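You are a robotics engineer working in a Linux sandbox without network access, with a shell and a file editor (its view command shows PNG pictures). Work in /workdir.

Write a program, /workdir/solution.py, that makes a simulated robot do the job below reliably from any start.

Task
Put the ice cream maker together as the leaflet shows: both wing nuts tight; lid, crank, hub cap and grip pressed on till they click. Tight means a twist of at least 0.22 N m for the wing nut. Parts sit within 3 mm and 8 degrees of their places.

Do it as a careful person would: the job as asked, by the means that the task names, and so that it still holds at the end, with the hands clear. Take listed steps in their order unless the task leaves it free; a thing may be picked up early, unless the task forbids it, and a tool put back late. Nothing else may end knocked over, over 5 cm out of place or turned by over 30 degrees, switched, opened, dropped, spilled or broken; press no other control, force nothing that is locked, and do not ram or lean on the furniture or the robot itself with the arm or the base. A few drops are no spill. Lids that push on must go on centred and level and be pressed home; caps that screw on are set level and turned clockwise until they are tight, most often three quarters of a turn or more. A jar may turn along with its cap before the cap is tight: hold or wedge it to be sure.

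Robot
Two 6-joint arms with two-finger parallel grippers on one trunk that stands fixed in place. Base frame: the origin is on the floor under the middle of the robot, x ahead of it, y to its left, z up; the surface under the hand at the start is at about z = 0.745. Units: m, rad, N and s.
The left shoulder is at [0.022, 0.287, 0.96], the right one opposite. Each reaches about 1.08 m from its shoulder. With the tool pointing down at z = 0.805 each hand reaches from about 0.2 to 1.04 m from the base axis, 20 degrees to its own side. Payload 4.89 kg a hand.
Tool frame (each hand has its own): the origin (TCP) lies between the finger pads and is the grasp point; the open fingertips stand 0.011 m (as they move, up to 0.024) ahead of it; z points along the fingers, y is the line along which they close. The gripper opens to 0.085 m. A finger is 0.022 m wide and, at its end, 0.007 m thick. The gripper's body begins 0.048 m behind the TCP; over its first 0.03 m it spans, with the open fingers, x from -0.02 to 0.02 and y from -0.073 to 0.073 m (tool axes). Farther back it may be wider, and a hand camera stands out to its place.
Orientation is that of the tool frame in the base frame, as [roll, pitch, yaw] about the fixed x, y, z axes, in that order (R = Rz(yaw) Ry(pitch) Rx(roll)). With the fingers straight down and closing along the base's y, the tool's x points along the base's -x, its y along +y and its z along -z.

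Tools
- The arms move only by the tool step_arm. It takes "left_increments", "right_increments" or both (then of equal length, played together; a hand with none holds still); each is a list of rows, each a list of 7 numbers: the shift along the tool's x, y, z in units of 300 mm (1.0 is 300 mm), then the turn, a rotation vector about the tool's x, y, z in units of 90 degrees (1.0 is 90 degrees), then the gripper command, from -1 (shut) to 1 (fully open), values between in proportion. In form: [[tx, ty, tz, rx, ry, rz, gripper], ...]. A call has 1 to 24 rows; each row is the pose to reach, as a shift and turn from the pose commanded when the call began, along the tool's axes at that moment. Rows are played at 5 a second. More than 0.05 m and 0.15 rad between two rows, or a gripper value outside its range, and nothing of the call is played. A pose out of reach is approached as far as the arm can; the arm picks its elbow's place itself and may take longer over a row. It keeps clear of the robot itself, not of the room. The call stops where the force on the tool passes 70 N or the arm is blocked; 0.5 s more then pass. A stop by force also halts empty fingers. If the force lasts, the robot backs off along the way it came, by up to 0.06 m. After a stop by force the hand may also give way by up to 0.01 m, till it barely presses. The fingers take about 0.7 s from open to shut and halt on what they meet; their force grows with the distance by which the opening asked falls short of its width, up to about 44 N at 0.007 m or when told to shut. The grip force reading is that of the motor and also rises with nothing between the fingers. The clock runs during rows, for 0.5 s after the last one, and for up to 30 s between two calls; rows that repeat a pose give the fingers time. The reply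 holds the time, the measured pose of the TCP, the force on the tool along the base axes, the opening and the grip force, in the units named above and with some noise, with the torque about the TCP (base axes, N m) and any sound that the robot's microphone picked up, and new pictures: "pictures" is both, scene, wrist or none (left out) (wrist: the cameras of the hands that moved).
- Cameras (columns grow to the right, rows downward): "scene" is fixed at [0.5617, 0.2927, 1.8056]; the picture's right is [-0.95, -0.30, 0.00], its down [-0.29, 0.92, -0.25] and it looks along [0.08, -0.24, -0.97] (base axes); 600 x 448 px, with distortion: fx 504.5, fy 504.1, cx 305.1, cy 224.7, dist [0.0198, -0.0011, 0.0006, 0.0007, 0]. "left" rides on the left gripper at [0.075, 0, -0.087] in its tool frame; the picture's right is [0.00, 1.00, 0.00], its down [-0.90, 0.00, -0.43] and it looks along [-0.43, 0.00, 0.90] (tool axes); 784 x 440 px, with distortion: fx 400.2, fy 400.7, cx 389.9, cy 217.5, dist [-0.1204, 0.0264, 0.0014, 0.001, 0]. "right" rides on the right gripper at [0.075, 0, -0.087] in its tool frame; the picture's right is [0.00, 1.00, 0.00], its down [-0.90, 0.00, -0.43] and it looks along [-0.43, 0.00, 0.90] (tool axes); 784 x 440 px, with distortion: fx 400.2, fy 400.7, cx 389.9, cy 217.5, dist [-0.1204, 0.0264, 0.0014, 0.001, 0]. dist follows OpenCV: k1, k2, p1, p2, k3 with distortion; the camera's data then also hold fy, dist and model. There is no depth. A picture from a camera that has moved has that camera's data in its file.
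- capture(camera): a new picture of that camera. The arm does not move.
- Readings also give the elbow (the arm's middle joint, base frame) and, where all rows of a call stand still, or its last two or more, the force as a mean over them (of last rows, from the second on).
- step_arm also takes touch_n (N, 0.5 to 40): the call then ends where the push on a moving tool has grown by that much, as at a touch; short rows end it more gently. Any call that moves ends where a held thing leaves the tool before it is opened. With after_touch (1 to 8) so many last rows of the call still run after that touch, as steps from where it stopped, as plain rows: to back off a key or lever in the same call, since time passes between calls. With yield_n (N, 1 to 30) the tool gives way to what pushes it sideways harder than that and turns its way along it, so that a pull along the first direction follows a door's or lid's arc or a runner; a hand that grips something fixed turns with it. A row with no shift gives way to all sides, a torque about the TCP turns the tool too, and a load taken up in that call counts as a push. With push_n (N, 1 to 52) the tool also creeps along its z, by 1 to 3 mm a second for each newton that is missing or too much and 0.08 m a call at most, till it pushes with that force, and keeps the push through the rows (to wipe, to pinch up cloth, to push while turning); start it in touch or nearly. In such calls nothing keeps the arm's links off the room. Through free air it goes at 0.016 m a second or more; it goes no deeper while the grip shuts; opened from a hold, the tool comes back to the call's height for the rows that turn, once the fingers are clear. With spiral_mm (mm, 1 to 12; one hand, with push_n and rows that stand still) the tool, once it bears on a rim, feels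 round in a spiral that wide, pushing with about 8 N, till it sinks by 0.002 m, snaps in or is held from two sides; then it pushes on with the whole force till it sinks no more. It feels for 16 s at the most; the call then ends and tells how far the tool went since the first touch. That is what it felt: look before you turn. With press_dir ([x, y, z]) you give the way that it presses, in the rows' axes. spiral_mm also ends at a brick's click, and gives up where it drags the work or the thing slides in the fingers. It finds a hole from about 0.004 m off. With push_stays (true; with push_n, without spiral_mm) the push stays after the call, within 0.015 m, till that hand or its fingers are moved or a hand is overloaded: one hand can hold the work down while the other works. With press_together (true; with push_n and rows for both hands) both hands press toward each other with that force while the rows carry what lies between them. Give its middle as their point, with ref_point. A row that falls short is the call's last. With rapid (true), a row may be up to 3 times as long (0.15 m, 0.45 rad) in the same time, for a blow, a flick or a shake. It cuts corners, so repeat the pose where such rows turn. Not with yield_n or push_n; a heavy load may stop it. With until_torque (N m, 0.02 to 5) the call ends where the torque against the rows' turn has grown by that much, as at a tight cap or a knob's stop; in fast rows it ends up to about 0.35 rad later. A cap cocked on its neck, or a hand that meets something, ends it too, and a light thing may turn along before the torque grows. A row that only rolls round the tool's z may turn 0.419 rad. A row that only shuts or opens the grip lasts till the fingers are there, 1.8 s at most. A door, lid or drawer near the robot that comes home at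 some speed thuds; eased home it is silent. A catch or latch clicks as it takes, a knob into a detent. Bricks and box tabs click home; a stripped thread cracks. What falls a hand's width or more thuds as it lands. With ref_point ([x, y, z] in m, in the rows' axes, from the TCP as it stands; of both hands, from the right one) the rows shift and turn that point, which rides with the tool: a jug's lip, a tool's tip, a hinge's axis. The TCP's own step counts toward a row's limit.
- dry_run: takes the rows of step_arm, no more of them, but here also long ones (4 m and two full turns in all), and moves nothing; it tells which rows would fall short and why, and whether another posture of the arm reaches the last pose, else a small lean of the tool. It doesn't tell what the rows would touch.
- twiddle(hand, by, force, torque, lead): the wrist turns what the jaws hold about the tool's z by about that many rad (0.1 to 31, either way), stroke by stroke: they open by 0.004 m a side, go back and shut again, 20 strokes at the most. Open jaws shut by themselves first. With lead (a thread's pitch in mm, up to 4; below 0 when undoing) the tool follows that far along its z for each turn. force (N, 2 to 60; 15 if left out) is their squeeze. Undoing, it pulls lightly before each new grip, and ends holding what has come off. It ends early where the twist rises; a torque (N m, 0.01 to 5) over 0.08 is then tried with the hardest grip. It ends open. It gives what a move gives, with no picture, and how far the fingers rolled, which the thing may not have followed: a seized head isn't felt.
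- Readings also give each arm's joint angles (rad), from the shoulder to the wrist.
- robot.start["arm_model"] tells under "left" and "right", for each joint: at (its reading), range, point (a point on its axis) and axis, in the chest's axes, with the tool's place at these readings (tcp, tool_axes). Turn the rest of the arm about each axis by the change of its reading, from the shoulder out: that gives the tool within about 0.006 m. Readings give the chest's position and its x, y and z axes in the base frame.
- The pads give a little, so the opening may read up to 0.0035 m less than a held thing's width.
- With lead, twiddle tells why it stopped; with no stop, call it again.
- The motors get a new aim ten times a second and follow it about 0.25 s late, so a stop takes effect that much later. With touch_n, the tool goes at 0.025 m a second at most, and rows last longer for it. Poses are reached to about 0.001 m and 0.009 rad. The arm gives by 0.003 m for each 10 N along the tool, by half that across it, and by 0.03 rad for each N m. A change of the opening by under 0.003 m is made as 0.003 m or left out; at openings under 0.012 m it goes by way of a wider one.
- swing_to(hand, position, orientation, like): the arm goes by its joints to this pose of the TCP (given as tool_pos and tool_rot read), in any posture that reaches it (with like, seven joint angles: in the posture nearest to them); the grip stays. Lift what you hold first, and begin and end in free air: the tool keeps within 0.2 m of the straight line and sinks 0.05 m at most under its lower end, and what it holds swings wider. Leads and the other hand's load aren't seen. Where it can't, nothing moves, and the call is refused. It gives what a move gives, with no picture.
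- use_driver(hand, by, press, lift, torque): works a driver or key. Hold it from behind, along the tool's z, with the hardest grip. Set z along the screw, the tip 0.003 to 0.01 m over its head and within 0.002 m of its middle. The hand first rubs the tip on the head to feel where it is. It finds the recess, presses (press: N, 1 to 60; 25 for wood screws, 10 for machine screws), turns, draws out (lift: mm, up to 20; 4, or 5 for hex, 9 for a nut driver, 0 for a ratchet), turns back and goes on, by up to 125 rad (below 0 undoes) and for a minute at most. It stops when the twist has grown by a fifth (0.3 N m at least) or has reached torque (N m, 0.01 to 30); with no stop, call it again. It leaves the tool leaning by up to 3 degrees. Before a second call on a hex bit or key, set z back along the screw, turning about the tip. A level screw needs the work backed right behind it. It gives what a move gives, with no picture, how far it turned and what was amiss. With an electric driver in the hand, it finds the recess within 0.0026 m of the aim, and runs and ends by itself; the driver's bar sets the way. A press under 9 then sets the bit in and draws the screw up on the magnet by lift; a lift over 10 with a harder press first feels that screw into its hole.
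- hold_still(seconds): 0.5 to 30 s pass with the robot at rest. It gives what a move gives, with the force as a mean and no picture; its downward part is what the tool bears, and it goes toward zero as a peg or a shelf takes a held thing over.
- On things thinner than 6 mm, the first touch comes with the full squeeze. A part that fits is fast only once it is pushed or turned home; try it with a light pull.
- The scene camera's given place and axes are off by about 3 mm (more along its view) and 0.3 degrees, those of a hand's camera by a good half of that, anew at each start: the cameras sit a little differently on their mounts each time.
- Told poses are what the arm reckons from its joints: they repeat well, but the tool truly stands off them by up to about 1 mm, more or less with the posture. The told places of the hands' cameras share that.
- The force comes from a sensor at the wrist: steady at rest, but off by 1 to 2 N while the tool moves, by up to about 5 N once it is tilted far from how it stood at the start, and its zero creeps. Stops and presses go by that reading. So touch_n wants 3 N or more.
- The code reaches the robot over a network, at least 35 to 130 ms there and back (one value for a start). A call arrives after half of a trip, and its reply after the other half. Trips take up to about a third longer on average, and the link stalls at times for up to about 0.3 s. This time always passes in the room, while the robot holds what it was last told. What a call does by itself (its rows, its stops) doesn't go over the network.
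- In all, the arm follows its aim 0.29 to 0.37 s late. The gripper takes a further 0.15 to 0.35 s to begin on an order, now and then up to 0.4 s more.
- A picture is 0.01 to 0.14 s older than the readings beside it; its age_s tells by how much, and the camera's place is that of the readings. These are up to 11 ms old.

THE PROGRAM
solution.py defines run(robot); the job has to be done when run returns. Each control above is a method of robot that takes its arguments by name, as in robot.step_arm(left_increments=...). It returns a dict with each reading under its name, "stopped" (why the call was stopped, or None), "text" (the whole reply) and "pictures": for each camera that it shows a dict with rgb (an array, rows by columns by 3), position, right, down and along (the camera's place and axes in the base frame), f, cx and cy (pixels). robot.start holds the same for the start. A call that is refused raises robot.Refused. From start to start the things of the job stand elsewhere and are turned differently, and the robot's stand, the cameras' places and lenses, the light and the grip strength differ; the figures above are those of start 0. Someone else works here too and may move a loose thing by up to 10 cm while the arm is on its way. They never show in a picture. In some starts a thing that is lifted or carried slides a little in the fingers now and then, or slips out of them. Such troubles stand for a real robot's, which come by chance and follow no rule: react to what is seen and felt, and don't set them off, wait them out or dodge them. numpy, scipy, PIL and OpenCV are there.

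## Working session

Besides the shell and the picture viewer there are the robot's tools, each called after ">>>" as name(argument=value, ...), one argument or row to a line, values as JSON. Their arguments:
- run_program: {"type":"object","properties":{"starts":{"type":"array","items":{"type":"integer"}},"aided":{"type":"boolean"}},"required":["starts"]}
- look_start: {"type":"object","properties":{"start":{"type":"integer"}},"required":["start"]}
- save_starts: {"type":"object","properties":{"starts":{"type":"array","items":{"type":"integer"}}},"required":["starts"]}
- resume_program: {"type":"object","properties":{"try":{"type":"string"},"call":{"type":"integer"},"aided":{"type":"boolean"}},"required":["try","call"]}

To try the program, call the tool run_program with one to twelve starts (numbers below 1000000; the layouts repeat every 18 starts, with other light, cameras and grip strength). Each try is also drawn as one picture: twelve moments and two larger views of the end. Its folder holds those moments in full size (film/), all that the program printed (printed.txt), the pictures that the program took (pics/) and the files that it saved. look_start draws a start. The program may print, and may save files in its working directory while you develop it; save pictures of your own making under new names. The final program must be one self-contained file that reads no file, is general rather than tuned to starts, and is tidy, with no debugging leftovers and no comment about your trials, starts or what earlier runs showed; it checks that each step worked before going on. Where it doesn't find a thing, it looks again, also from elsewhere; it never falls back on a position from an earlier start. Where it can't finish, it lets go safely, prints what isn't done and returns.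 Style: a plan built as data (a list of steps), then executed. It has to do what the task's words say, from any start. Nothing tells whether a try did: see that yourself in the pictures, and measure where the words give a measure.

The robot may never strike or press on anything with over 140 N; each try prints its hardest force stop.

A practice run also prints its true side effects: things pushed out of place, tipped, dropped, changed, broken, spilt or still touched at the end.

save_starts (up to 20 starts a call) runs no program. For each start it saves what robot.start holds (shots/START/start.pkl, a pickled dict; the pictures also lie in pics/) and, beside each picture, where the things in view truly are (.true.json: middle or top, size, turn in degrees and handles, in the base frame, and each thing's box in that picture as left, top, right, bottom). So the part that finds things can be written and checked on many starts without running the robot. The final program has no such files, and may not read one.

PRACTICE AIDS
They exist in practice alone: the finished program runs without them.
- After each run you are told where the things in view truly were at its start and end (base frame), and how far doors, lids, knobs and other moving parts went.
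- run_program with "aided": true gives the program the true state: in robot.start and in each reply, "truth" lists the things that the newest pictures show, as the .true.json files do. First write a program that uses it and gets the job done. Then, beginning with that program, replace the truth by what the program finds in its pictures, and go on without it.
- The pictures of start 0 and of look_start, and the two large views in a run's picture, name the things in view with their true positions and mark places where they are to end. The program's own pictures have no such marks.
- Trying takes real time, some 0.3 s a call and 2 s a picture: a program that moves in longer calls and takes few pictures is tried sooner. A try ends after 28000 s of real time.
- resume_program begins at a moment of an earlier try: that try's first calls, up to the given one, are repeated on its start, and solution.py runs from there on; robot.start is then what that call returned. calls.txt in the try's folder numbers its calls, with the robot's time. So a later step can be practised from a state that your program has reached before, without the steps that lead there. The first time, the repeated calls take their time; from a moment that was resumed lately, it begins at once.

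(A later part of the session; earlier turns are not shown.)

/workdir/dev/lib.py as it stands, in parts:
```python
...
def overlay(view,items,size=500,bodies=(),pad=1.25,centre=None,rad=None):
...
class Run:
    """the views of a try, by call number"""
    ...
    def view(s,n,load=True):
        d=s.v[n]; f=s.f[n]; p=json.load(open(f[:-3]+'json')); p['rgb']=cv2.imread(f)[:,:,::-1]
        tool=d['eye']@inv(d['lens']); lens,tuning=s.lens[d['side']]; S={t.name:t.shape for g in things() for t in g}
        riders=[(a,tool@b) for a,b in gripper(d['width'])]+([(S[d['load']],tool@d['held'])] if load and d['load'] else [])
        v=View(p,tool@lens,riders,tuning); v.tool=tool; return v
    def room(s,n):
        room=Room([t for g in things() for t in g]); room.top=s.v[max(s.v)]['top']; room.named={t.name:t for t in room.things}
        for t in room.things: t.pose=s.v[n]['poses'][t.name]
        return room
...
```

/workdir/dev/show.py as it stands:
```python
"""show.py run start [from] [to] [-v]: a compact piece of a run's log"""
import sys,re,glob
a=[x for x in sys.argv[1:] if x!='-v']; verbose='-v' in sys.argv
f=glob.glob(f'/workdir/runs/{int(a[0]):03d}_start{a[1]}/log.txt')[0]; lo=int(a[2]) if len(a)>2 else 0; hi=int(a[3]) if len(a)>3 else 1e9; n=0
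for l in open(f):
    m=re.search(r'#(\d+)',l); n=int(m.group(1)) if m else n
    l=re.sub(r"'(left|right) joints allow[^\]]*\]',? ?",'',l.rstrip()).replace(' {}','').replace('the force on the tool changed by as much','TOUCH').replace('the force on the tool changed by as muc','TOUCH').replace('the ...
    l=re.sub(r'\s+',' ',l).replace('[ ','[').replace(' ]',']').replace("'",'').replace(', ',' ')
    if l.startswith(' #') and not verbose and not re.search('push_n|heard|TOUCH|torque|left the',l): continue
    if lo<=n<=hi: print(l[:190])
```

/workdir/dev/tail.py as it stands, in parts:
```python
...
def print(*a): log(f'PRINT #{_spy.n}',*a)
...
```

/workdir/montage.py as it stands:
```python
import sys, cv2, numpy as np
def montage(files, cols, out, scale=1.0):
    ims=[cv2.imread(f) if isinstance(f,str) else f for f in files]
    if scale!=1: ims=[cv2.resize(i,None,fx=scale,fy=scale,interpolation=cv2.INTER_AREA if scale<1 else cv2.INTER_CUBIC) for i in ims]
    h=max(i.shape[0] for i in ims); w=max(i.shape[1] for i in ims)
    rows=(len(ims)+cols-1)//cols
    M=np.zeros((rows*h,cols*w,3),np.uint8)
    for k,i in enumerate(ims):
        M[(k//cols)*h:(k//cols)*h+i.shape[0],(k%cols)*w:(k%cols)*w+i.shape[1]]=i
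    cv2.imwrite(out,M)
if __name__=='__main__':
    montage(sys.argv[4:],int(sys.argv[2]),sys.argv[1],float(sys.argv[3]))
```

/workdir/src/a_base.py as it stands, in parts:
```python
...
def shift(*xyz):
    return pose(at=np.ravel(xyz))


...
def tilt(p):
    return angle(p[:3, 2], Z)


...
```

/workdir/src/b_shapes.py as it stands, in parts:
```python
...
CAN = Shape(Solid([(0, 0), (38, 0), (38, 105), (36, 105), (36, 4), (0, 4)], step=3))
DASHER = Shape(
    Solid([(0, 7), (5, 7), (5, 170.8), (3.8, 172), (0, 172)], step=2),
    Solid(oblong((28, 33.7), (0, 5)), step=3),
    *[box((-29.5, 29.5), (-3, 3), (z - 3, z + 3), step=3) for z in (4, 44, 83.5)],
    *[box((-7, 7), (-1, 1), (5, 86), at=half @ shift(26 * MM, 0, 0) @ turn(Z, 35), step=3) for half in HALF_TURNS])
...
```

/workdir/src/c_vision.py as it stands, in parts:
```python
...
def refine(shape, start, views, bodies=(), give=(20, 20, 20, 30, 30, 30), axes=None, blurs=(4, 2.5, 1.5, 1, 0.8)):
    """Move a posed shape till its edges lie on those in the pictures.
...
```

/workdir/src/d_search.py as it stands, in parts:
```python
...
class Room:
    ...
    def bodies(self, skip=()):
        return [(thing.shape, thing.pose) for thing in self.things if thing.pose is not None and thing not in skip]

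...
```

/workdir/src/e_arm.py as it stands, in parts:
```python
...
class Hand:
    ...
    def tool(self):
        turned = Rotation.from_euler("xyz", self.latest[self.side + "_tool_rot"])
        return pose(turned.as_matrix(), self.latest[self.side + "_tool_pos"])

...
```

>>> run_program(
  starts=[59,64,66,55,71,56],
  aided=true,
)

```text
start 59: the program ran to its end; ended at 754 s after 412 calls; force stops 0; side effects: none; picture: runs/019_start59/film.png
truly, at the start (base frame, m): ice cream maker tub middle [0.697, 0.095, 0.826], turned 170.0 degrees; cream can middle [0.784, 0.5, 0.807], turned -4.0 degrees; dasher middle [0.789, 0.321, 0.841], turned 44.0 degrees; freezer bridge middle [0.82, -0.19, 0.769], turned -90.0 degrees; shaft bushing middle [0.664, 0.354, 0.765], turned -113.0 degrees; cream can lid middle [0.628, 0.529, 0.767], turned 21.0 degrees; wing nut middle [0.701, -0.138, 0.765], turned 170.0 degrees; wing nut middle [0.776, -0.061, 0.765], turned -85.0 degrees; freezer crank middle [0.64, -0.138, 0.777], turned -90.0 degrees; hub cap middle [0.59, -0.284, 0.764], turned -2.0 degrees; crank grip middle [0.77, -0.383, 0.758], turned 136.0 degrees; second ice cream maker parts board middle [0.72, -0.19, 0.759], turned -90.0 degrees; first ice cream maker parts board middle [0.696, 0.411, 0.756], turned -90.0 degrees
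truly, at the end (base frame, m): ice cream maker tub middle [0.697, 0.095, 0.826], turned 170.0 degrees; cream can middle [0.697, 0.096, 0.814], turned -28.0 degrees; dasher middle [0.696, 0.096, 0.851], turned -5.0 degrees; freezer bridge middle [0.696, 0.095, 0.891], turned 170.0 degrees; shaft bushing middle [0.695, 0.095, 0.9], turned -83.0 degrees; cream can lid middle [0.697, 0.096, 0.87], turned -20.0 degrees; wing nut middle [0.701, -0.138, 0.765], turned 170.0 degrees; wing nut middle [0.776, -0.061, 0.765], turned -85.0 degrees; freezer crank middle [0.64, -0.138, 0.777], turned -90.0 degrees; hub cap middle [0.59, -0.284, 0.764], turned -2.0 degrees; crank grip middle [0.77, -0.383, 0.758], turned 136.0 degrees; first ice cream maker parts board middle [0.696, 0.411, 0.756], turned -90.0 degrees

start 64: the program ran to its end; ended at 447 s after 233 calls; force stops 0; side effects: none; picture: runs/019_start64/film.png
truly, at the start (base frame, m): ice cream maker tub middle [0.611, -0.081, 0.826], turned 5.0 degrees; cream can middle [0.746, 0.296, 0.807], turned 89.0 degrees; dasher middle [0.679, 0.093, 0.841], turned 62.0 degrees; freezer bridge middle [0.72, -0.34, 0.769], turned -90.0 degrees; shaft bushing middle [0.584, 0.119, 0.765], turned 147.0 degrees; cream can lid middle [0.638, 0.229, 0.767], turned -152.0 degrees; wing nut middle [0.608, -0.282, 0.765], turned -159.0 degrees; wing nut middle [0.488, -0.359, 0.765], turned 49.0 degrees; freezer crank middle [0.54, -0.288, 0.777], turned -90.0 degrees; hub cap middle [0.635, -0.471, 0.764], turned -111.0 degrees; crank grip middle [0.851, -0.423, 0.758], turned -16.0 degrees; first ice cream maker parts board middle [0.615, 0.206, 0.756], turned -88.0 degrees; second ice cream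 maker parts board middle [0.62, -0.34, 0.759], turned -90.0 degrees
truly, at the end (base frame, m): ice cream maker tub middle [0.611, -0.081, 0.826], turned 5.0 degrees; cream can middle [0.61, -0.081, 0.813], turned 51.0 degrees; dasher middle [0.61, -0.081, 0.851], turned -4.0 degrees; freezer bridge middle [0.61, -0.082, 0.891], turned 5.0 degrees; shaft bushing middle [0.61, -0.082, 0.895], turned 146.0 degrees; cream can lid middle [0.61, -0.081, 0.87], turned 179.0 degrees; wing nut middle [0.608, -0.282, 0.765], turned -159.0 degrees; wing nut middle [0.488, -0.359, 0.765], turned 49.0 degrees; freezer crank middle [0.54, -0.288, 0.777], turned -90.0 degrees; hub cap middle [0.635, -0.471, 0.764], turned -111.0 degrees; crank grip middle [0.851, -0.423, 0.758], turned -16.0 degrees; second ice cream maker parts board middle [0.62, -0.34, 0.759], turned -90.0 degrees
, line 1952, in g
    r=f(self,*a,**k)
  File "solution.py", line 1840, in fit
    hand, hold = self.prepare(step, started)
                 ~~~~~~~~~~~~^^^^^^^^^^^^^^^
  File "solution.py", line 1687, in prepare
    choice = self.hold_to_fit(step, thing.pinches[started])
                                    ~~~~~~~~~~~~~^^^^^^^^^
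TypeError: tuple indices must be integers or slices, not numpy.bool

start 66: the program ran to its end; ended at 578 s after 298 calls; force stops 0; side effects: none; picture: runs/019_start66/film.png
truly, at the start (base frame, m): ice cream maker tub middle [0.663, 0.098, 0.826], turned 113.0 degrees; cream can middle [0.74, 0.46, 0.807], turned -90.0 degrees; dasher middle [0.764, 0.298, 0.841], turned -139.0 degrees; freezer bridge middle [0.77, -0.19, 0.769], turned -90.0 degrees; shaft bushing middle [0.819, 0.46, 0.755], turned -69.0 degrees; cream can lid middle [0.623, 0.418, 0.767], turned 83.0 degrees; wing nut middle [0.662, -0.075, 0.765], turned -158.0 degrees; wing nut middle [0.645, -0.145, 0.765], turned 154.0 degrees; freezer crank middle [0.59, -0.138, 0.777], turned -90.0 degrees; hub cap middle [0.825, -0.234, 0.754], turned -64.0 degrees; crank grip middle [0.559, -0.253, 0.768], turned 37.0 degrees; second ice cream maker parts board middle [0.67, -0.19, 0.759], turned -90.0 degrees; first ice cream maker parts board middle [0.67, 0.39, 0.756], turned -90.0 degrees
truly, at the end (base frame, m): ice cream maker tub middle [0.663, 0.098, 0.826], turned 113.0 degrees; cream can middle [0.664, 0.099, 0.813], turned -130.0 degrees; dasher middle [0.663, 0.099, 0.851], turned -70.0 degrees; freezer bridge middle [0.664, 0.099, 0.891], turned -67.0 degrees; shaft bushing middle [0.663, 0.1, 0.895], turned -109.0 degrees; cream can lid middle [0.664, 0.099, 0.87], turned 46.0 degrees; wing nut middle [0.662, -0.075, 0.765], turned -158.0 degrees; wing nut middle [0.645, -0.145, 0.765], turned 154.0 degrees; freezer crank middle [0.59, -0.138, 0.777], turned -90.0 degrees; hub cap middle [0.825, -0.234, 0.754], turned -64.0 degrees; crank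 grip middle [0.555, -0.249, 0.768], turned 118.0 degrees; second ice cream maker parts board middle [0.67, -0.19, 0.759], turned -90.0 degrees; ice cream maker leaflet middle [0.998, 0.051, 0.878], turned -89.0 degrees; first ice cream maker parts board middle [0.67, 0.39, 0.756], turned -90.0 degrees
, line 1952, in g
    r=f(self,*a,**k)
  File "solution.py", line 1840, in fit
    hand, hold = self.prepare(step, started)
                 ~~~~~~~~~~~~^^^^^^^^^^^^^^^
  File "solution.py", line 1687, in prepare
    choice = self.hold_to_fit(step, thing.pinches[started])
                                    ~~~~~~~~~~~~~^^^^^^^^^
TypeError: tuple indices must be integers or slices, not numpy.bool

start 55: the program ran to its end; ended at 412 s after 220 calls; force stops 0; side effects: none; picture: runs/019_start55/film.png
truly, at the start (base frame, m): ice cream maker tub middle [0.72, 0.147, 0.826], turned -30.0 degrees; cream can middle [0.817, 0.509, 0.807], turned 69.0 degrees; dasher middle [0.886, 0.375, 0.841], turned -152.0 degrees; freezer bridge middle [0.87, -0.14, 0.769], turned -90.0 degrees; shaft bushing middle [0.711, 0.371, 0.765], turned -30.0 degrees; cream can lid middle [0.629, 0.569, 0.765], turned 26.0 degrees; wing nut middle [0.751, -0.019, 0.765], turned 168.0 degrees; wing nut middle [0.748, -0.112, 0.765], turned -177.0 degrees; freezer crank middle [0.69, -0.088, 0.777], turned -90.0 degrees; hub cap middle [0.726, -0.166, 0.764], turned 85.0 degrees; crank grip middle [0.736, -0.325, 0.758], turned -133.0 degrees; second ice cream maker parts board middle [0.77, -0.14, 0.759], turned -90.0 degrees; first ice cream maker parts board middle [0.767, 0.459, 0.756], turned -95.0 degrees
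truly, at the end (base frame, m): ice cream maker tub middle [0.72, 0.147, 0.826], turned -30.0 degrees; cream can middle [0.719, 0.146, 0.813], turned 36.0 degrees; dasher middle [0.72, 0.146, 0.851], turned 150.0 degrees; freezer bridge middle [0.719, 0.146, 0.891], turned 150.0 degrees; shaft bushing middle [0.72, 0.146, 0.895], turned -52.0 degrees; cream can lid middle [0.719, 0.146, 0.87], turned -24.0 degrees; wing nut middle [0.751, -0.019, 0.765], turned 168.0 degrees; wing nut middle [0.748, -0.112, 0.765], turned -177.0 degrees; freezer crank middle [0.69, -0.088, 0.777], turned -90.0 degrees; hub cap middle [0.726, -0.166, 0.764], turned 85.0 degrees; crank grip middle [0.736, -0.325, 0.758], turned -133.0 degrees; second ice cream maker parts board middle [0.77, -0.14, 0.759], turned -90.0 degrees; first ice cream maker parts board middle [0.767, 0.459, 0.756], turned -95.0 degrees; ice cream maker leaflet middle [1.097, 0.097, 0.878], turned -92.0 degrees
, line 1952, in g
    r=f(self,*a,**k)
  File "solution.py", line 1840, in fit
    hand, hold = self.prepare(step, started)
                 ~~~~~~~~~~~~^^^^^^^^^^^^^^^
  File "solution.py", line 1687, in prepare
    choice = self.hold_to_fit(step, thing.pinches[started])
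                                    ~~~~~~~~~~~~~^^^^^^^^^
TypeError: tuple indices must be integers or slices, not numpy.bool

start 71: the program ran to its end; ended at 549 s after 292 calls; force stops 0; side effects: none; picture: runs/019_start71/film.png
truly, at the start (base frame, m): ice cream maker tub middle [0.767, 0.015, 0.826], turned -88.0 degrees; cream can middle [0.907, 0.334, 0.807], turned 98.0 degrees; dasher middle [0.778, 0.196, 0.841], turned -30.0 degrees; freezer bridge middle [0.851, -0.291, 0.769], turned -90.0 degrees; shaft bushing middle [0.67, 0.204, 0.765], turned 176.0 degrees; cream can lid middle [0.669, 0.359, 0.767], turned 50.0 degrees; wing nut middle [0.784, -0.143, 0.757], turned 121.0 degrees; wing nut middle [0.62, -0.216, 0.765], turned 53.0 degrees; freezer crank middle [0.671, -0.239, 0.777], turned -90.0 degrees; hub cap middle [0.934, -0.34, 0.754], turned 129.0 degrees; crank grip middle [0.755, -0.376, 0.768], turned 93.0 degrees; first ice cream maker parts board middle [0.778, 0.298, 0.756], turned -95.0 degrees; second ice cream maker parts board middle [0.751, -0.291, 0.759], turned -90.0 degrees
truly, at the end (base frame, m): ice cream maker tub middle [0.767, 0.015, 0.826], turned -88.0 degrees; cream can middle [0.767, 0.016, 0.813], turned 68.0 degrees; dasher middle [0.767, 0.015, 0.851], turned -87.0 degrees; freezer bridge middle [0.766, 0.015, 0.891], turned 92.0 degrees; shaft bushing middle [0.766, 0.015, 0.895], turned 157.0 degrees; cream can lid middle [0.767, 0.016, 0.87], turned 15.0 degrees; wing nut middle [0.784, -0.143, 0.757], turned 121.0 degrees; wing nut middle [0.62, -0.216, 0.765], turned 53.0 degrees; freezer crank middle [0.671, -0.239, 0.777], turned -90.0 degrees; hub cap middle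 [0.934, -0.34, 0.754], turned 129.0 degrees; crank grip middle [0.755, -0.376, 0.768], turned 93.0 degrees; second ice cream maker parts board middle [0.751, -0.291, 0.759], turned -90.0 degrees
, line 1952, in g
    r=f(self,*a,**k)
  File "solution.py", line 1840, in fit
    hand, hold = self.prepare(step, started)
                 ~~~~~~~~~~~~^^^^^^^^^^^^^^^
  File "solution.py", line 1687, in prepare
    choice = self.hold_to_fit(step, thing.pinches[started])
                                    ~~~~~~~~~~~~~^^^^^^^^^
TypeError: tuple indices must be integers or slices, not numpy.bool

start 56: the program ran to its end; ended at 533 s after 289 calls; force stops 0; side effects: none; picture: runs/019_start56/film.png
truly, at the start (base frame, m): ice cream maker tub middle [0.767, 0.004, 0.826], turned -111.0 degrees; cream can middle [0.755, 0.349, 0.807], turned 38.0 degrees; dasher middle [0.815, 0.226, 0.841], turned 68.0 degrees; freezer bridge middle [0.845, -0.292, 0.769], turned -92.0 degrees; shaft bushing middle [0.694, 0.202, 0.765], turned -80.0 degrees; cream can lid middle [0.626, 0.359, 0.766], turned -47.0 degrees; wing nut middle [0.73, -0.164, 0.765], turned 167.0 degrees; wing nut middle [0.681, -0.185, 0.765], turned -104.0 degrees; freezer crank middle [0.594, -0.227, 0.762], turned -40.0 degrees; hub cap middle [0.691, -0.435, 0.758], turned -55.0 degrees; crank grip middle [0.662, -0.312, 0.768], turned 79.0 degrees; second ice cream maker parts board middle [0.745, -0.289, 0.759], turned -92.0 degrees; first ice cream maker parts board middle [0.77, 0.29, 0.756], turned -90.0 degrees
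truly, at the end (base frame, m): ice cream maker tub middle [0.767, 0.004, 0.826], turned -111.0 degrees; cream can middle [0.768, 0.003, 0.813], turned 16.0 degrees; dasher middle [0.768, 0.003, 0.851], turned 69.0 degrees; freezer bridge middle [0.768, 0.003, 0.891], turned -111.0 degrees; shaft bushing middle [0.768, 0.003, 0.896], turned -92.0 degrees; cream can lid middle [0.768, 0.003, 0.87], turned -89.0 degrees; wing nut middle [0.73, -0.164, 0.765], turned 167.0 degrees; wing nut middle [0.681, -0.185, 0.765], turned -104.0 degrees; freezer crank middle [0.594, -0.227, 0.762], turned -40.0 degrees; hub cap middle [0.691, -0.435, 0.758], turned -55.0 degrees; crank grip middle [0.662, -0.312, 0.768], turned 79.0 degrees; second ice cream maker parts board middle [0.745, -0.289, 0.759], turned -92.0 degrees; ice cream maker leaflet middle [1.099, 0.088, 0.878], turned -99.0 degrees
, line 1952, in g
    r=f(self,*a,**k)
  File "solution.py", line 1840, in fit
    hand, hold = self.prepare(step, started)
                 ~~~~~~~~~~~~^^^^^^^^^^^^^^^
  File "solution.py", line 1687, in prepare
    choice = self.hold_to_fit(step, thing.pinches[started])
                                    ~~~~~~~~~~~~~^^^^^^^^^
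TypeError: tuple indices must be integers or slices, not numpy.bool
```

```bash
cd /workdir; sed -i 's/choice = self.hold_to_fit(step, thing.pinches\[started\])/choice = self.hold_to_fit(step, thing.pinches[1 if started else 0])/' src/g_job.py; grep -n "pinches\[1 if" src/g_job.py; for s in 59 64 66 55 71 56; do echo == $s; grep -E "PRINT|ledge|END" runs/019_start$s/log.txt | sed -E 's/\s+/ /g' | cut -c1-90 | tr '\n' '|' | cut -c1-900; echo; done
```

```text
310:            choice = self.hold_to_fit(step, thing.pinches[1 if started else 0])
== 59
 ledge #53 13 calls=3 off=[-0.4 0. ] h=7.3| ledge #85 101 calls=2 off=[ 0.5 -0.1] h=95.5| ledge #120 71 calls=2 off=[0.6 0.1] h=65.4| ledge #122 8 calls=2 off=[-0.3 -0.3] h=3.0| ledge #160 23 calls=2 off=[0.2 0.5] h=17.5|PRINT #193 bushing: the bushing slipped out of the fingers| ledge #248 52 calls=2 off=[-0.3 0.2] h=45.9| ledge #254 12 calls=6 off=[ 0.7 -0.4] h=7.8|PRINT #271 bushing: the bushing isn't in its place| ledge #297 52 calls=4 off=[0. 0.4] h=46.5|PRINT #339 bushing: the bushing won't go into its place| ledge #367 52 calls=2 off=[0.4 0.3] h=46.8| ledge #393 12 calls=26 off=[-2. -1.] h=5.5|PRINT #409 bushing: the bushing isn't in its place|PRINT #412 Not done: bushing, first wing nut, second wing nut, crank, hub cap, grip|END t 754.0 real 1183|

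== 64
 ledge #52 13 calls=3 off=[0. 0.7] h=6.7| ledge #101 101 calls=18 off=[-1.3 2.6] h=81.4| ledge #136 71 calls=2 off=[-0.8 0.5] h=66.1| ledge #139 8 calls=3 off=[0.2 0.1] h=2.3| ledge #176 23 calls=2 off=[ 0. -0.] h=17.8| ledge #212 52 calls=3 off=[-0.3 -0.3] h=46.9| ledge #218 12 calls=6 off=[0.2 0.3] h=0.0|END t 447.3 real 666|

== 66
 ledge #54 13 calls=3 off=[ 0.5 -0.3] h=8.1|PRINT #127 dasher: the dasher won't go into its place| ledge #161 101 calls=2 off=[ 0.4 -0.6] h=96.1| ledge #199 71 calls=4 off=[ 0.1 -0.6] h=65.7| ledge #203 8 calls=4 off=[ 0.9 -0.1] h=2.6| ledge #241 23 calls=2 off=[ 0.4 -0.1] h=18.1| ledge #277 52 calls=2 off=[-0.2 0.1] h=46.5| ledge #282 12 calls=5 off=[-0.3 0.6] h=0.7|END t 577.8 real 819|

== 55
 ledge #53 13 calls=4 off=[-0.4 0.7] h=7.5| ledge #87 101 calls=3 off=[ 0. -0.] h=95.4| ledge #124 71 calls=3 off=[-0. 0.2] h=66.5| ledge #126 8 calls=2 off=[-0. 0.2] h=1.5| ledge #164 23 calls=2 off=[0.7 0.5] h=17.6| ledge #200 52 calls=4 off=[ 0.1 -0.1] h=46.3| ledge #204 12 calls=4 off=[-0.5 -0.3] h=-0.3|END t 411.5 real 608|

== 71
 ledge #54 13 calls=3 off=[0.2 0.4] h=7.5|PRINT #126 dasher: the dasher won't go into its place| ledge #161 101 calls=3 off=[0.1 0.3] h=95.9| ledge #195 71 calls=2 off=[0.3 0.6] h=65.7| ledge #198 8 calls=3 off=[0.6 0.3] h=3.0| ledge #237 23 calls=3 off=[0.1 0.2] h=17.6| ledge #271 52 calls=2 off=[-0.3 -0.1] h=47.0| ledge #277 12 calls=6 off=[-0.1 -0.4] h=0.8|END t 548.7 real 798|

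== 56
 ledge #53 13 calls=3 off=[-0.8 0.1] h=7.2|PRINT #122 dasher: the dasher won't go into its place| ledge #155 101 calls=2 off=[0.7 0.8] h=95.8| ledge #192 71 calls=4 off=[ 0.3 -0.5] h=65.5| ledge #195 8 calls=3 off=[-0.2 -0.3] h=3.0| ledge #232 23 calls=2 off=[-0.2 0.1] h=17.4| ledge #268 52 calls=4 off=[ 0.1 -0.5] h=46.3| ledge #270 12 calls=2 off=[-0. -0.2] h=8.0|END t 533.2 real 790|
```

```bash
cd /workdir; n=$(grep "STEP bushing" runs/019_start59/log.txt | head -1 | sed 's/.*#//'); python dev/show.py 19 59 $n $((n+75)) | cut -c1-165
```

```text
 tub #171 share=0.55 [51.9 57.7] seen=[63.8 69.3] moved [0. 0. 0.1] -0.00
 sight #171 tub share=0.53 [48.6 58.] seen=[47.8 51.] moved [0. -0.2 0.] c=[696.9 94.2 825.9] yaw=170 tilt=0.0 ERR=[-0.1 -0.8 -0.1] true yaw=170.0 tilt=0
 examine #171 share=0.72 [69.8 73.4] seen=[91.8 92.] off [-0.6 1.2 -0.2] c=[696.3 95.4 890.2] yaw=170 tilt=0.3 ERR=[-0.7 -0.6 -0.8] true yaw=170.0 tilt=0
STEP bushing t=329.2 #171
 polish #178 bushing share=0.64 [53.5 76.5 62.1] seen=[100. 100. 100.] c=[663.4 354.2 764.4] yaw=-11 tilt=0.0 ERR=[-0.6 0.2 -0.6] true yaw=-113.0 tilt=0
 tub #184 share=0.58 [54.2 67.9 57.1] seen=[59. 32.5 51.8] moved [-0. 1. -0.2] 0.35
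 sight #184 dasher share=0.56 [51.3 55.8 60.7] seen=[80.4 90.1 79.9] moved [-0. 0.1 0.] c=[697.2 96.1 850.3] yaw=170 tilt=0.0 ERR=[0.2 0.1 -0.7] true yaw=-11.0 tilt=
 take #184 left bushing (0 0 16.5) open=54 cost=0.0 lean 0->0 tilt 0->0 [697.3 95.1 884.4]
 took #191 share=0.80 [79.9] seen=[100.] w=30.0
 #193 t=368.0 l n=22 p=[665.1 348. 1005.1] F=[-0.6 0.2 -0.3] Mz=0.02 w=1.6 the held thing left the tool; the comman {heard: thud}
PRINT #193 bushing: the bushing slipped out of the fingers
STEP bushing t=372.3 #196
survey #221 t=401.5 tub:1 crank:1 bushing:1 cap:2 grip:2 nut:1 nut:1 tub=[697.1 95.8 825.7] yaw=170 true=[170.0] boards=[[72.0 -19.0] [69.0 41.0]]
 polish #228 bushing share=0.72 [67.4 75.3 73.9] seen=[100. 100. 100.] c=[663.7 354.3 764.3] yaw=29 tilt=0.0 ERR=[-0.3 0.3 -0.7] true yaw=-77.0 tilt=0
 tub #234 share=0.57 [56.7 66.2 52.1] seen=[56.6 33.5 53.7] moved [-0.5 -0.5 0.1] 0.00
 sight #234 dasher share=0.54 [50.1 53.8 58.7] seen=[80.4 87.4 80.4] moved [-0. 0. 0.] c=[697. 96.2 850.4] yaw=169 tilt=0.0 ERR=[0. 0.2 -0.6] true yaw=-11.0 tilt=0
 take #234 left bushing (0 0 16.5) open=54 cost=0.0 lean 0->0 tilt 0->0 [697.5 96.7 884.2]
 took #241 share=0.83 [82.5] seen=[100.] w=29.2
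 gauge #244 share=0.77 [77.4] seen=[85.6] shift [-0. -0. -0.9] turn [0. 0. -0.] c=[696.6 95.3 960.6] yaw=50 tilt=0.1 ERR=[-0.4 0.3 -1.4] true yaw=-87.0 tilt=0
 tub #244 share=0.69 [68.8] seen=[43.6] moved [0.3 0. -0.4] -1.49
```

```bash
cd /workdir; python dev/show.py 19 59 246 271 -v | cut -c1-150; echo ======; python dev/show.py 19 66 70 100 -v | cut -c1-160 | sed -n 1,24p
```

```text
 #247 t=463.5 l n=2 p=[696.2 96.3 975.4] F=[-0.4 0.0 0.0] Mz=0.03 w=29.2 {touch_n: 4}
 #248 t=465.6 l n=7 p=[696.3 96.3 966.7] F=[-0.5 -0.2 -0.2] Mz=0.0 w=29.2 {touch_n: 4}
 ledge #248 52 calls=2 off=[-0.3 0.2] h=45.9
 #249 t=467.9 l n=8 p=[696.2 96.2 936.7] F=[-0.2 0.1 0.0] Mz=0.01 w=29.2 {touch_n: 4}
 #252 t=472.0 l n=7 p=[696.3 96.2 930.8] F=[-0.8 -0.3 0.5] Mz=0.01 w=29.2 {touch_n: 4} TOUCH
 #253 t=473.9 l n=6 p=[696.3 96.2 930.7] F=[-2.2 0.3 8.2] Mz=0.02 w=29.2 {push_n: 8}
 #254 t=479.4 l n=24 p=[696.3 96.1 928.6] F=[-0.8 -0.1 2.6] Mz=0.01 w=29.2 {push_n: 4}
 ledge #254 12 calls=6 off=[0.7 -0.4] h=7.8
 #255 t=480.6 l n=2 p=[696.3 96.1 928.6] F=[0.1 -0.2 0.6] Mz=0.01 w=29.2 {touch_n: 4} TOUCH
 #256 t=481.7 l n=8 p=[696.3 96.1 928.6] F=[-0.3 0.1 0.6] Mz=0.01 w=29.2 {touch_n: 4} TOUCH
 inserted #256 h=7.8
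 #257 t=483.6 l n=6 p=[696.5 96.2 926.9] F=[-2.4 0.7 10.6] Mz=0.02 w=29.2 {push_n: 10}
 #258 t=485.5 l n=6 p=[697. 95.8 924.9] F=[-2.0 -1.1 17.3] Mz=0.01 w=29.2 {push_n: 18}
 finished #258 h=4.1 sounds=
 #259 t=487.4 l n=1 p=[697. 95.8 924.9] F=[-0.8 -0.2 0.7] Mz=0.01 w=41.2
 #261 t=490.6 l n=1 p=[695.9 96.6 951.9] F=[-0.4 0.3 0.3] Mz=0.02 w=85.2
 tub #265 share=0.56 [54.9 58.] seen=[53.3 57.4] moved [0.2 -0.2 -0.2] -0.02
 sight #265 dasher share=0.62 [58.9 64.2] seen=[47.6 47.6] moved [0.7 -0.3 0.] c=[697.9 95.6 850.2] yaw=169 tilt=0.0 ERR=[-0.1 -0.4 -0.8] true yaw=-11
 examine #265 share=0.73 [63.9 81.3] seen=[82.5 82.5] off [0.4 -0.1 4.7] c=[698.1 95.6 899.4] yaw=49 tilt=1.1 ERR=[0.1 -0.4 -0.6] true yaw=-86.0 tilt=
 tub #271 share=0.60 [60.3 63. 57.1] seen=[57.7 32.5 60.1] moved [-0. 0.1 -0.3] -0.00
 sight #271 dasher share=0.60 [71.1 59.4 50.5] seen=[58.7 74.1 60.8] moved [-0.2 -0. 0.] c=[697.6 95.7 849.9] yaw=169 tilt=0.0 ERR=[-0.4 -0.3 -1.1] tr
 examine #271 share=0.69 [61.2 87. 59.1] seen=[82. 82.1 81.3] off [0.3 -0.3 4.8] c=[697.9 95.6 899.2] yaw=50 tilt=0.9 ERR=[-0.1 -0.4 -0.8] true yaw=-8
PRINT #271 bushing: the bushing isnt in its place
======
 tub #75 share=0.50 [43.9 59.4 47.8] seen=[64.6 50. 68.5] moved [0.2 -0.5 0.6] -0.18
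 sight #75 can share=0.72 [81.6 70. 65.1] seen=[88.2 99.6 89.1] moved [-0.4 0.3 0.] c=[664.1 99. 812.9] yaw=45 tilt=0.0 ERR=[0.1 1. -0.1] true yaw=-130.0 tilt=0
 take #75 left dasher (0 0 152) open=34 cost=0.2 lean 0->0 tilt 0->0 [664.2 99.1 763.8]
 #76 t=156.2 l n=1 p=[632.2 7.4 929.9] F=[0.4 0.4 -0.3] Mz=0.01 w=33.6
 #79 t=162.8 l n=10 p=[763.9 297.4 925.6] F=[-0.2 -0.5 0.3] Mz=0.01 w=33.6 {touch_n: 5}
 #80 t=164.4 l n=4 p=[763.7 298.2 918.7] F=[0.0 -0.3 0.5] Mz=0.01 w=33.6 {touch_n: 5}
 #81 t=166.0 l n=1 p=[763.8 298.1 918.7] F=[0.3 -0.2 0.0] Mz=0.01 w=10.1
 took #81 share=0.66 [66.2] seen=[100.] w=10.1
 gauge #85 share=0.59 [58.7] seen=[95.] shift [0. -0.1 -0.6] turn [0. 0.1 -0.] c=[664.3 98.4 965.] yaw=112 tilt=0.2 ERR=[0.3 0.4 -1.] true yaw=113.0 tilt=0
 tub #85 share=0.56 [56.2] seen=[69.2] moved [-0.2 -0.2 -0.7] -0.12
 #87 t=177.4 l n=2 p=[664. 99.2 1033.7] F=[0.1 -1.0 -0.6] Mz=0.01 w=10.1 {touch_n: 4}
 #90 t=181.6 l n=7 p=[663.6 99. 1029.3] F=[-0.2 -0.2 0.6] Mz=0.01 w=10.1 {touch_n: 4} TOUCH
 #91 t=183.6 l n=6 p=[663.7 98.8 1028.7] F=[-0.1 -0.7 6.9] Mz=0.01 w=10.1 {push_n: 8}
 #92 t=189.2 l n=24 p=[664.7 98.5 1028.8] F=[-0.1 -0.6 4.3] Mz=-0.02 w=10.1 {push_n: 4}
 #94 t=191.7 l n=2 p=[667.5 98.8 1033.5] F=[0.0 -0.9 -0.7] Mz=0.0 w=10.1 {touch_n: 4}
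 #95 t=193.4 l n=7 p=[667.7 98.8 1030.2] F=[-0.6 -0.1 0.4] Mz=0.0 w=10.1 {touch_n: 4} TOUCH
 #96 t=195.4 l n=6 p=[667.7 98.6 1029.9] F=[-0.7 0.0 7.5] Mz=-0.01 w=10.1 {push_n: 8}
 #97 t=200.9 l n=24 p=[667.5 98.9 1029.9] F=[-0.8 -0.4 3.0] Mz=0.01 w=10.1 {push_n: 4}
 #99 t=203.3 l n=2 p=[665.3 100.9 1033.6] F=[0.0 -0.4 -1.0] Mz=0.0 w=10.1 {touch_n: 4}
 #100 t=205.1 l n=7 p=[665.5 100.9 1029.7] F=[-0.4 -0.5 1.2] Mz=0.0 w=10.1 {touch_n: 4} TOUCH
```

```bash
cd /workdir; for s in 59 64 66 55 71 57; do grep -E "ledge #[0-9]+ 101" runs/018_start$s/log.txt | sed -E 's/\s+/ /g' | tr '\n' '|'; done; echo; for s in 66 71 56 64 59 55; do echo == $s; grep -E "gauge|take #.*dasher|sight.* can" runs/019_start$s/log.txt | awk '/take.*dasher/{f=1} f&&/gauge/{print; f=0}' | sed -E 's/\s+/ /g' | cut -c1-170; done; python dev/show.py 19 71 84 126 -v | grep -E "TOUCH|push_n: 8" | cut -c1-75 | head -16; grep -n -A6 "^DASHER" src/b_shapes.py
```

```text
 ledge #133 101 calls=2 off=[0. 0.] h=95.1| ledge #87 101 calls=4 off=[0. 0.] h=94.7| ledge #86 101 calls=4 off=[0. 0.] h=96.0| ledge #87 101 calls=3 off=[0. 0.] h=94.9| ledge #96 101 calls=10 off=[1.7 0. ] h=95.6| ledge #86 101 calls=3 off=[0. 0.] h=95.4|
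== 66
 gauge #85 share=0.59 [58.7] seen=[95.] shift [ 0. -0.1 -0.6] turn [ 0. 0.1 -0. ] c=[664.3 98.4 965. ] yaw=112 tilt=0.2 ERR=[ 0.3 0.4 -1. ] true yaw=113.0 tilt=0
 gauge #157 share=0.54 [54.4] seen=[95.9] shift [ 0. -0.1 -1.7] turn [0. 0. 0.] c=[663. 99.7 966.1] yaw=-68 tilt=0.4 ERR=[-0. 0.7 -0.9] true yaw=-68.0 tilt=1
== 71
 gauge #83 share=0.59 [59.2] seen=[95.2] shift [-0. -0. 0.] turn [ 0. -0.1 0. ] c=[765.7 15.4 966.2] yaw=-88 tilt=0.4 ERR=[-0.3 0.4 0.2] true yaw=-88.0 tilt=1
 gauge #156 share=0.58 [58.4] seen=[95.2] shift [-0. -0.1 -0. ] turn [ 0.1 -0.1 -0. ] c=[766.2 16.2 966.1] yaw=-88 tilt=0.1 ERR=[-0.8 1.2 0.1] true yaw=-87.0 tilt=0
== 56
 gauge #82 share=0.58 [58.] seen=[94.8] shift [ 0. -0. -1.] turn [-0. -0.1 -0. ] c=[767.7 3.8 965. ] yaw=-111 tilt=0.3 ERR=[-0.3 -0.2 -1. ] true yaw=69.0 tilt=0
 gauge #152 share=0.57 [57.2] seen=[94.8] shift [ 0. -0. -1.] turn [ 0. -0.1 -0. ] c=[767.8 3.5 964.1] yaw=-111 tilt=0.2 ERR=[-0.2 0.5 -1.9] true yaw=70.0 tilt=0
== 64
 gauge #82 share=0.59 [59.1] seen=[97.5] shift [-0. 0.1 -0.3] turn [-0. -0.4 -0. ] c=[609.7 -81.6 964.8] yaw=-175 tilt=0.3 ERR=[-1.3 0.4 -0.2] true yaw=5.0 tilt=1
== 59
 gauge #82 share=0.60 [59.9] seen=[94.2] shift [-0. -0.2 -0.5] turn [0.1 0.1 0. ] c=[696. 95.5 965.3] yaw=170 tilt=0.1 ERR=[-0. -0.5 -1.7] true yaw=-10.0 tilt=0
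== 55
 gauge #82 share=0.64 [63.9] seen=[95.] shift [-0. -0. -0.5] turn [ 0. -0.2 0. ] c=[719. 145.4 964.7] yaw=150 tilt=0.1 ERR=[-1. 0.4 -0.3] true yaw=150.0 tilt=0
 #86 t=166.3 l n=7 p=[766.2 15.2 1030.9] F=[0.5 0.1 0.4] Mz=0.01 w=9.6 {tou
 #87 t=168.2 l n=6 p=[766.2 15.3 1030.8] F=[0.4 0.1 7.0] Mz=0.01 w=9.6 {pus
 #91 t=177.6 l n=7 p=[768.8 15.8 1031.1] F=[0.3 0.5 -0.2] Mz=-0.02 w=9.6 {t
 #92 t=179.5 l n=6 p=[768.5 15.5 1030.9] F=[-0.8 0.2 7.2] Mz=-0.01 w=9.6 {p
 #98 t=191.1 l n=7 p=[767.3 18.4 1031.4] F=[-0.1 -0.2 0.6] Mz=-0.01 w=9.6 {
 #99 t=193.0 l n=6 p=[767.6 17.9 1031.] F=[-0.4 -0.7 6.8] Mz=0.0 w=9.6 {pus
 #104 t=203.5 l n=7 p=[764.6 17.7 1031.1] F=[0.0 0.4 0.2] Mz=-0.02 w=9.6 {t
 #105 t=205.4 l n=6 p=[764.5 17.7 1030.9] F=[0.4 0.1 7.5] Mz=0.0 w=9.6 {pus
 #111 t=216.9 l n=7 p=[763.3 14.8 1031.2] F=[0.5 0.1 -0.1] Mz=0.0 w=9.6 {to
 #112 t=218.8 l n=6 p=[763.2 14.8 1031.1] F=[0.6 0.2 7.0] Mz=0.0 w=9.6 {pus
 #118 t=230.4 l n=7 p=[764.3 12.9 1030.9] F=[0.4 -0.6 1.2] Mz=-0.02 w=9.6 {
 #119 t=232.3 l n=6 p=[764.2 12.9 1030.8] F=[0.1 0.3 7.8] Mz=-0.01 w=9.6 {p
 #123 t=241.7 l n=7 p=[766.7 12.4 1030.8] F=[1.1 0.3 -0.6] Mz=-0.01 w=9.6 {
 #124 t=243.6 l n=6 p=[766.5 12.5 1030.7] F=[0.7 0.5 7.3] Mz=-0.02 w=9.6 {p
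186:DASHER = Shape(
187-    Solid([(0, 7), (5, 7), (5, 170.8), (3.8, 172), (0, 172)], step=2),
188-    Solid(oblong((28, 33.7), (0, 5)), step=3),
189-    *[box((-29.5, 29.5), (-3, 3), (z - 3, z + 3), step=3) for z in (4, 44, 83.5)],
190-    *[box((-7, 7), (-1, 1), (5, 86), at=half @ shift(26 * MM, 0, 0) @ turn(Z, 35), step=3) for half in HALF_TURNS])
191-LID = Shape(Solid([(39, 0), (41.7, 0), (41.7, 11.2), (14, 11.2), (14, 24), (5.75, 24), (5.75, 8), (39, 8)], step=2))
192-BRIDGE = Shape(Solid(oblong((-108, 108), (-17, 17)), circle(9.5), circle(4.8, -STUD_X, 16), circle(4.8, STUD_X, 16),
```

```bash
cd /workdir; cat > dev/g3.py <<'EOF'
from lib import *
ims=[]
for st,n in ((71,83),(66,85),(56,82)):
    R=Run(19,st); d=R.v[n]; room=R.room(n); v=R.view(n,False); at=v.tool@d['held']; can=room.named['can'].pose
    ims.append(overlay(v,[(DASHER,at),(CAN,can)],size=520,centre=at[:3,3]-(0,0,0.007),rad=0.04))
    f=refine(DASHER,at,[v],room.bodies(),(0.05,0.05,0.05,3,3,0.02),at@shift(0,0,0.152))
    v2=R.view(n); c=refine(CAN,can,[v2],room.bodies([room.named['can']]),(2,2,.003,.003,.003,.003),blurs=(3,2,1.3,1,.8))
    print(st,'foot believed',(at-can)[:2,3]*1000,'foot seen',(f.pose-can)[:2,3]*1000,f.share,'can seen',(c.pose-can)[:2,3]*1000,c.share,'tool tilt',180-tilt(v.tool),[ (t['name'][:6],t['centre'],t['tilt']) for t in d['truth'] if t['name'] in('dasher','cream can')], can[:2,3])
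cv2.imwrite('v/a.png',np.hstack(ims))
EOF
python dev/g3.py
```

```text
71 foot believed [-1.7036 -0.6172] foot seen [-1.6365 -0.8853] 0.5946093999806261 can seen [-0.1734  0.3511] 0.7929901795198703 tool tilt 0.5682379637979693 [('cream ', [0.767, 0.016, 0.813], 0), ('dasher', [0.766, 0.015, 0.966], 1)] [0.7659 0.0155]
66 foot believed [-0.0356 -0.5899] foot seen [-0.3647 -0.4588] 0.5552868225452992 can seen [-0.203   0.1185] 0.6950250883195963 tool tilt 0.2293493128286741 [('cream ', [0.664, 0.098, 0.813], 0), ('dasher', [0.664, 0.098, 0.966], 0)] [0.6641 0.099 ]
56 foot believed [-0.0735 -0.5088] foot seen [ 0.4511 -0.5329] 0.5627120783042987 can seen [-0.3615 -0.1293] 0.6542882346822428 tool tilt 0.38152861199409926 [('cream ', [0.767, 0.004, 0.813], 0), ('dasher', [0.768, 0.004, 0.966], 0)] [0.7671 0.0043]
```

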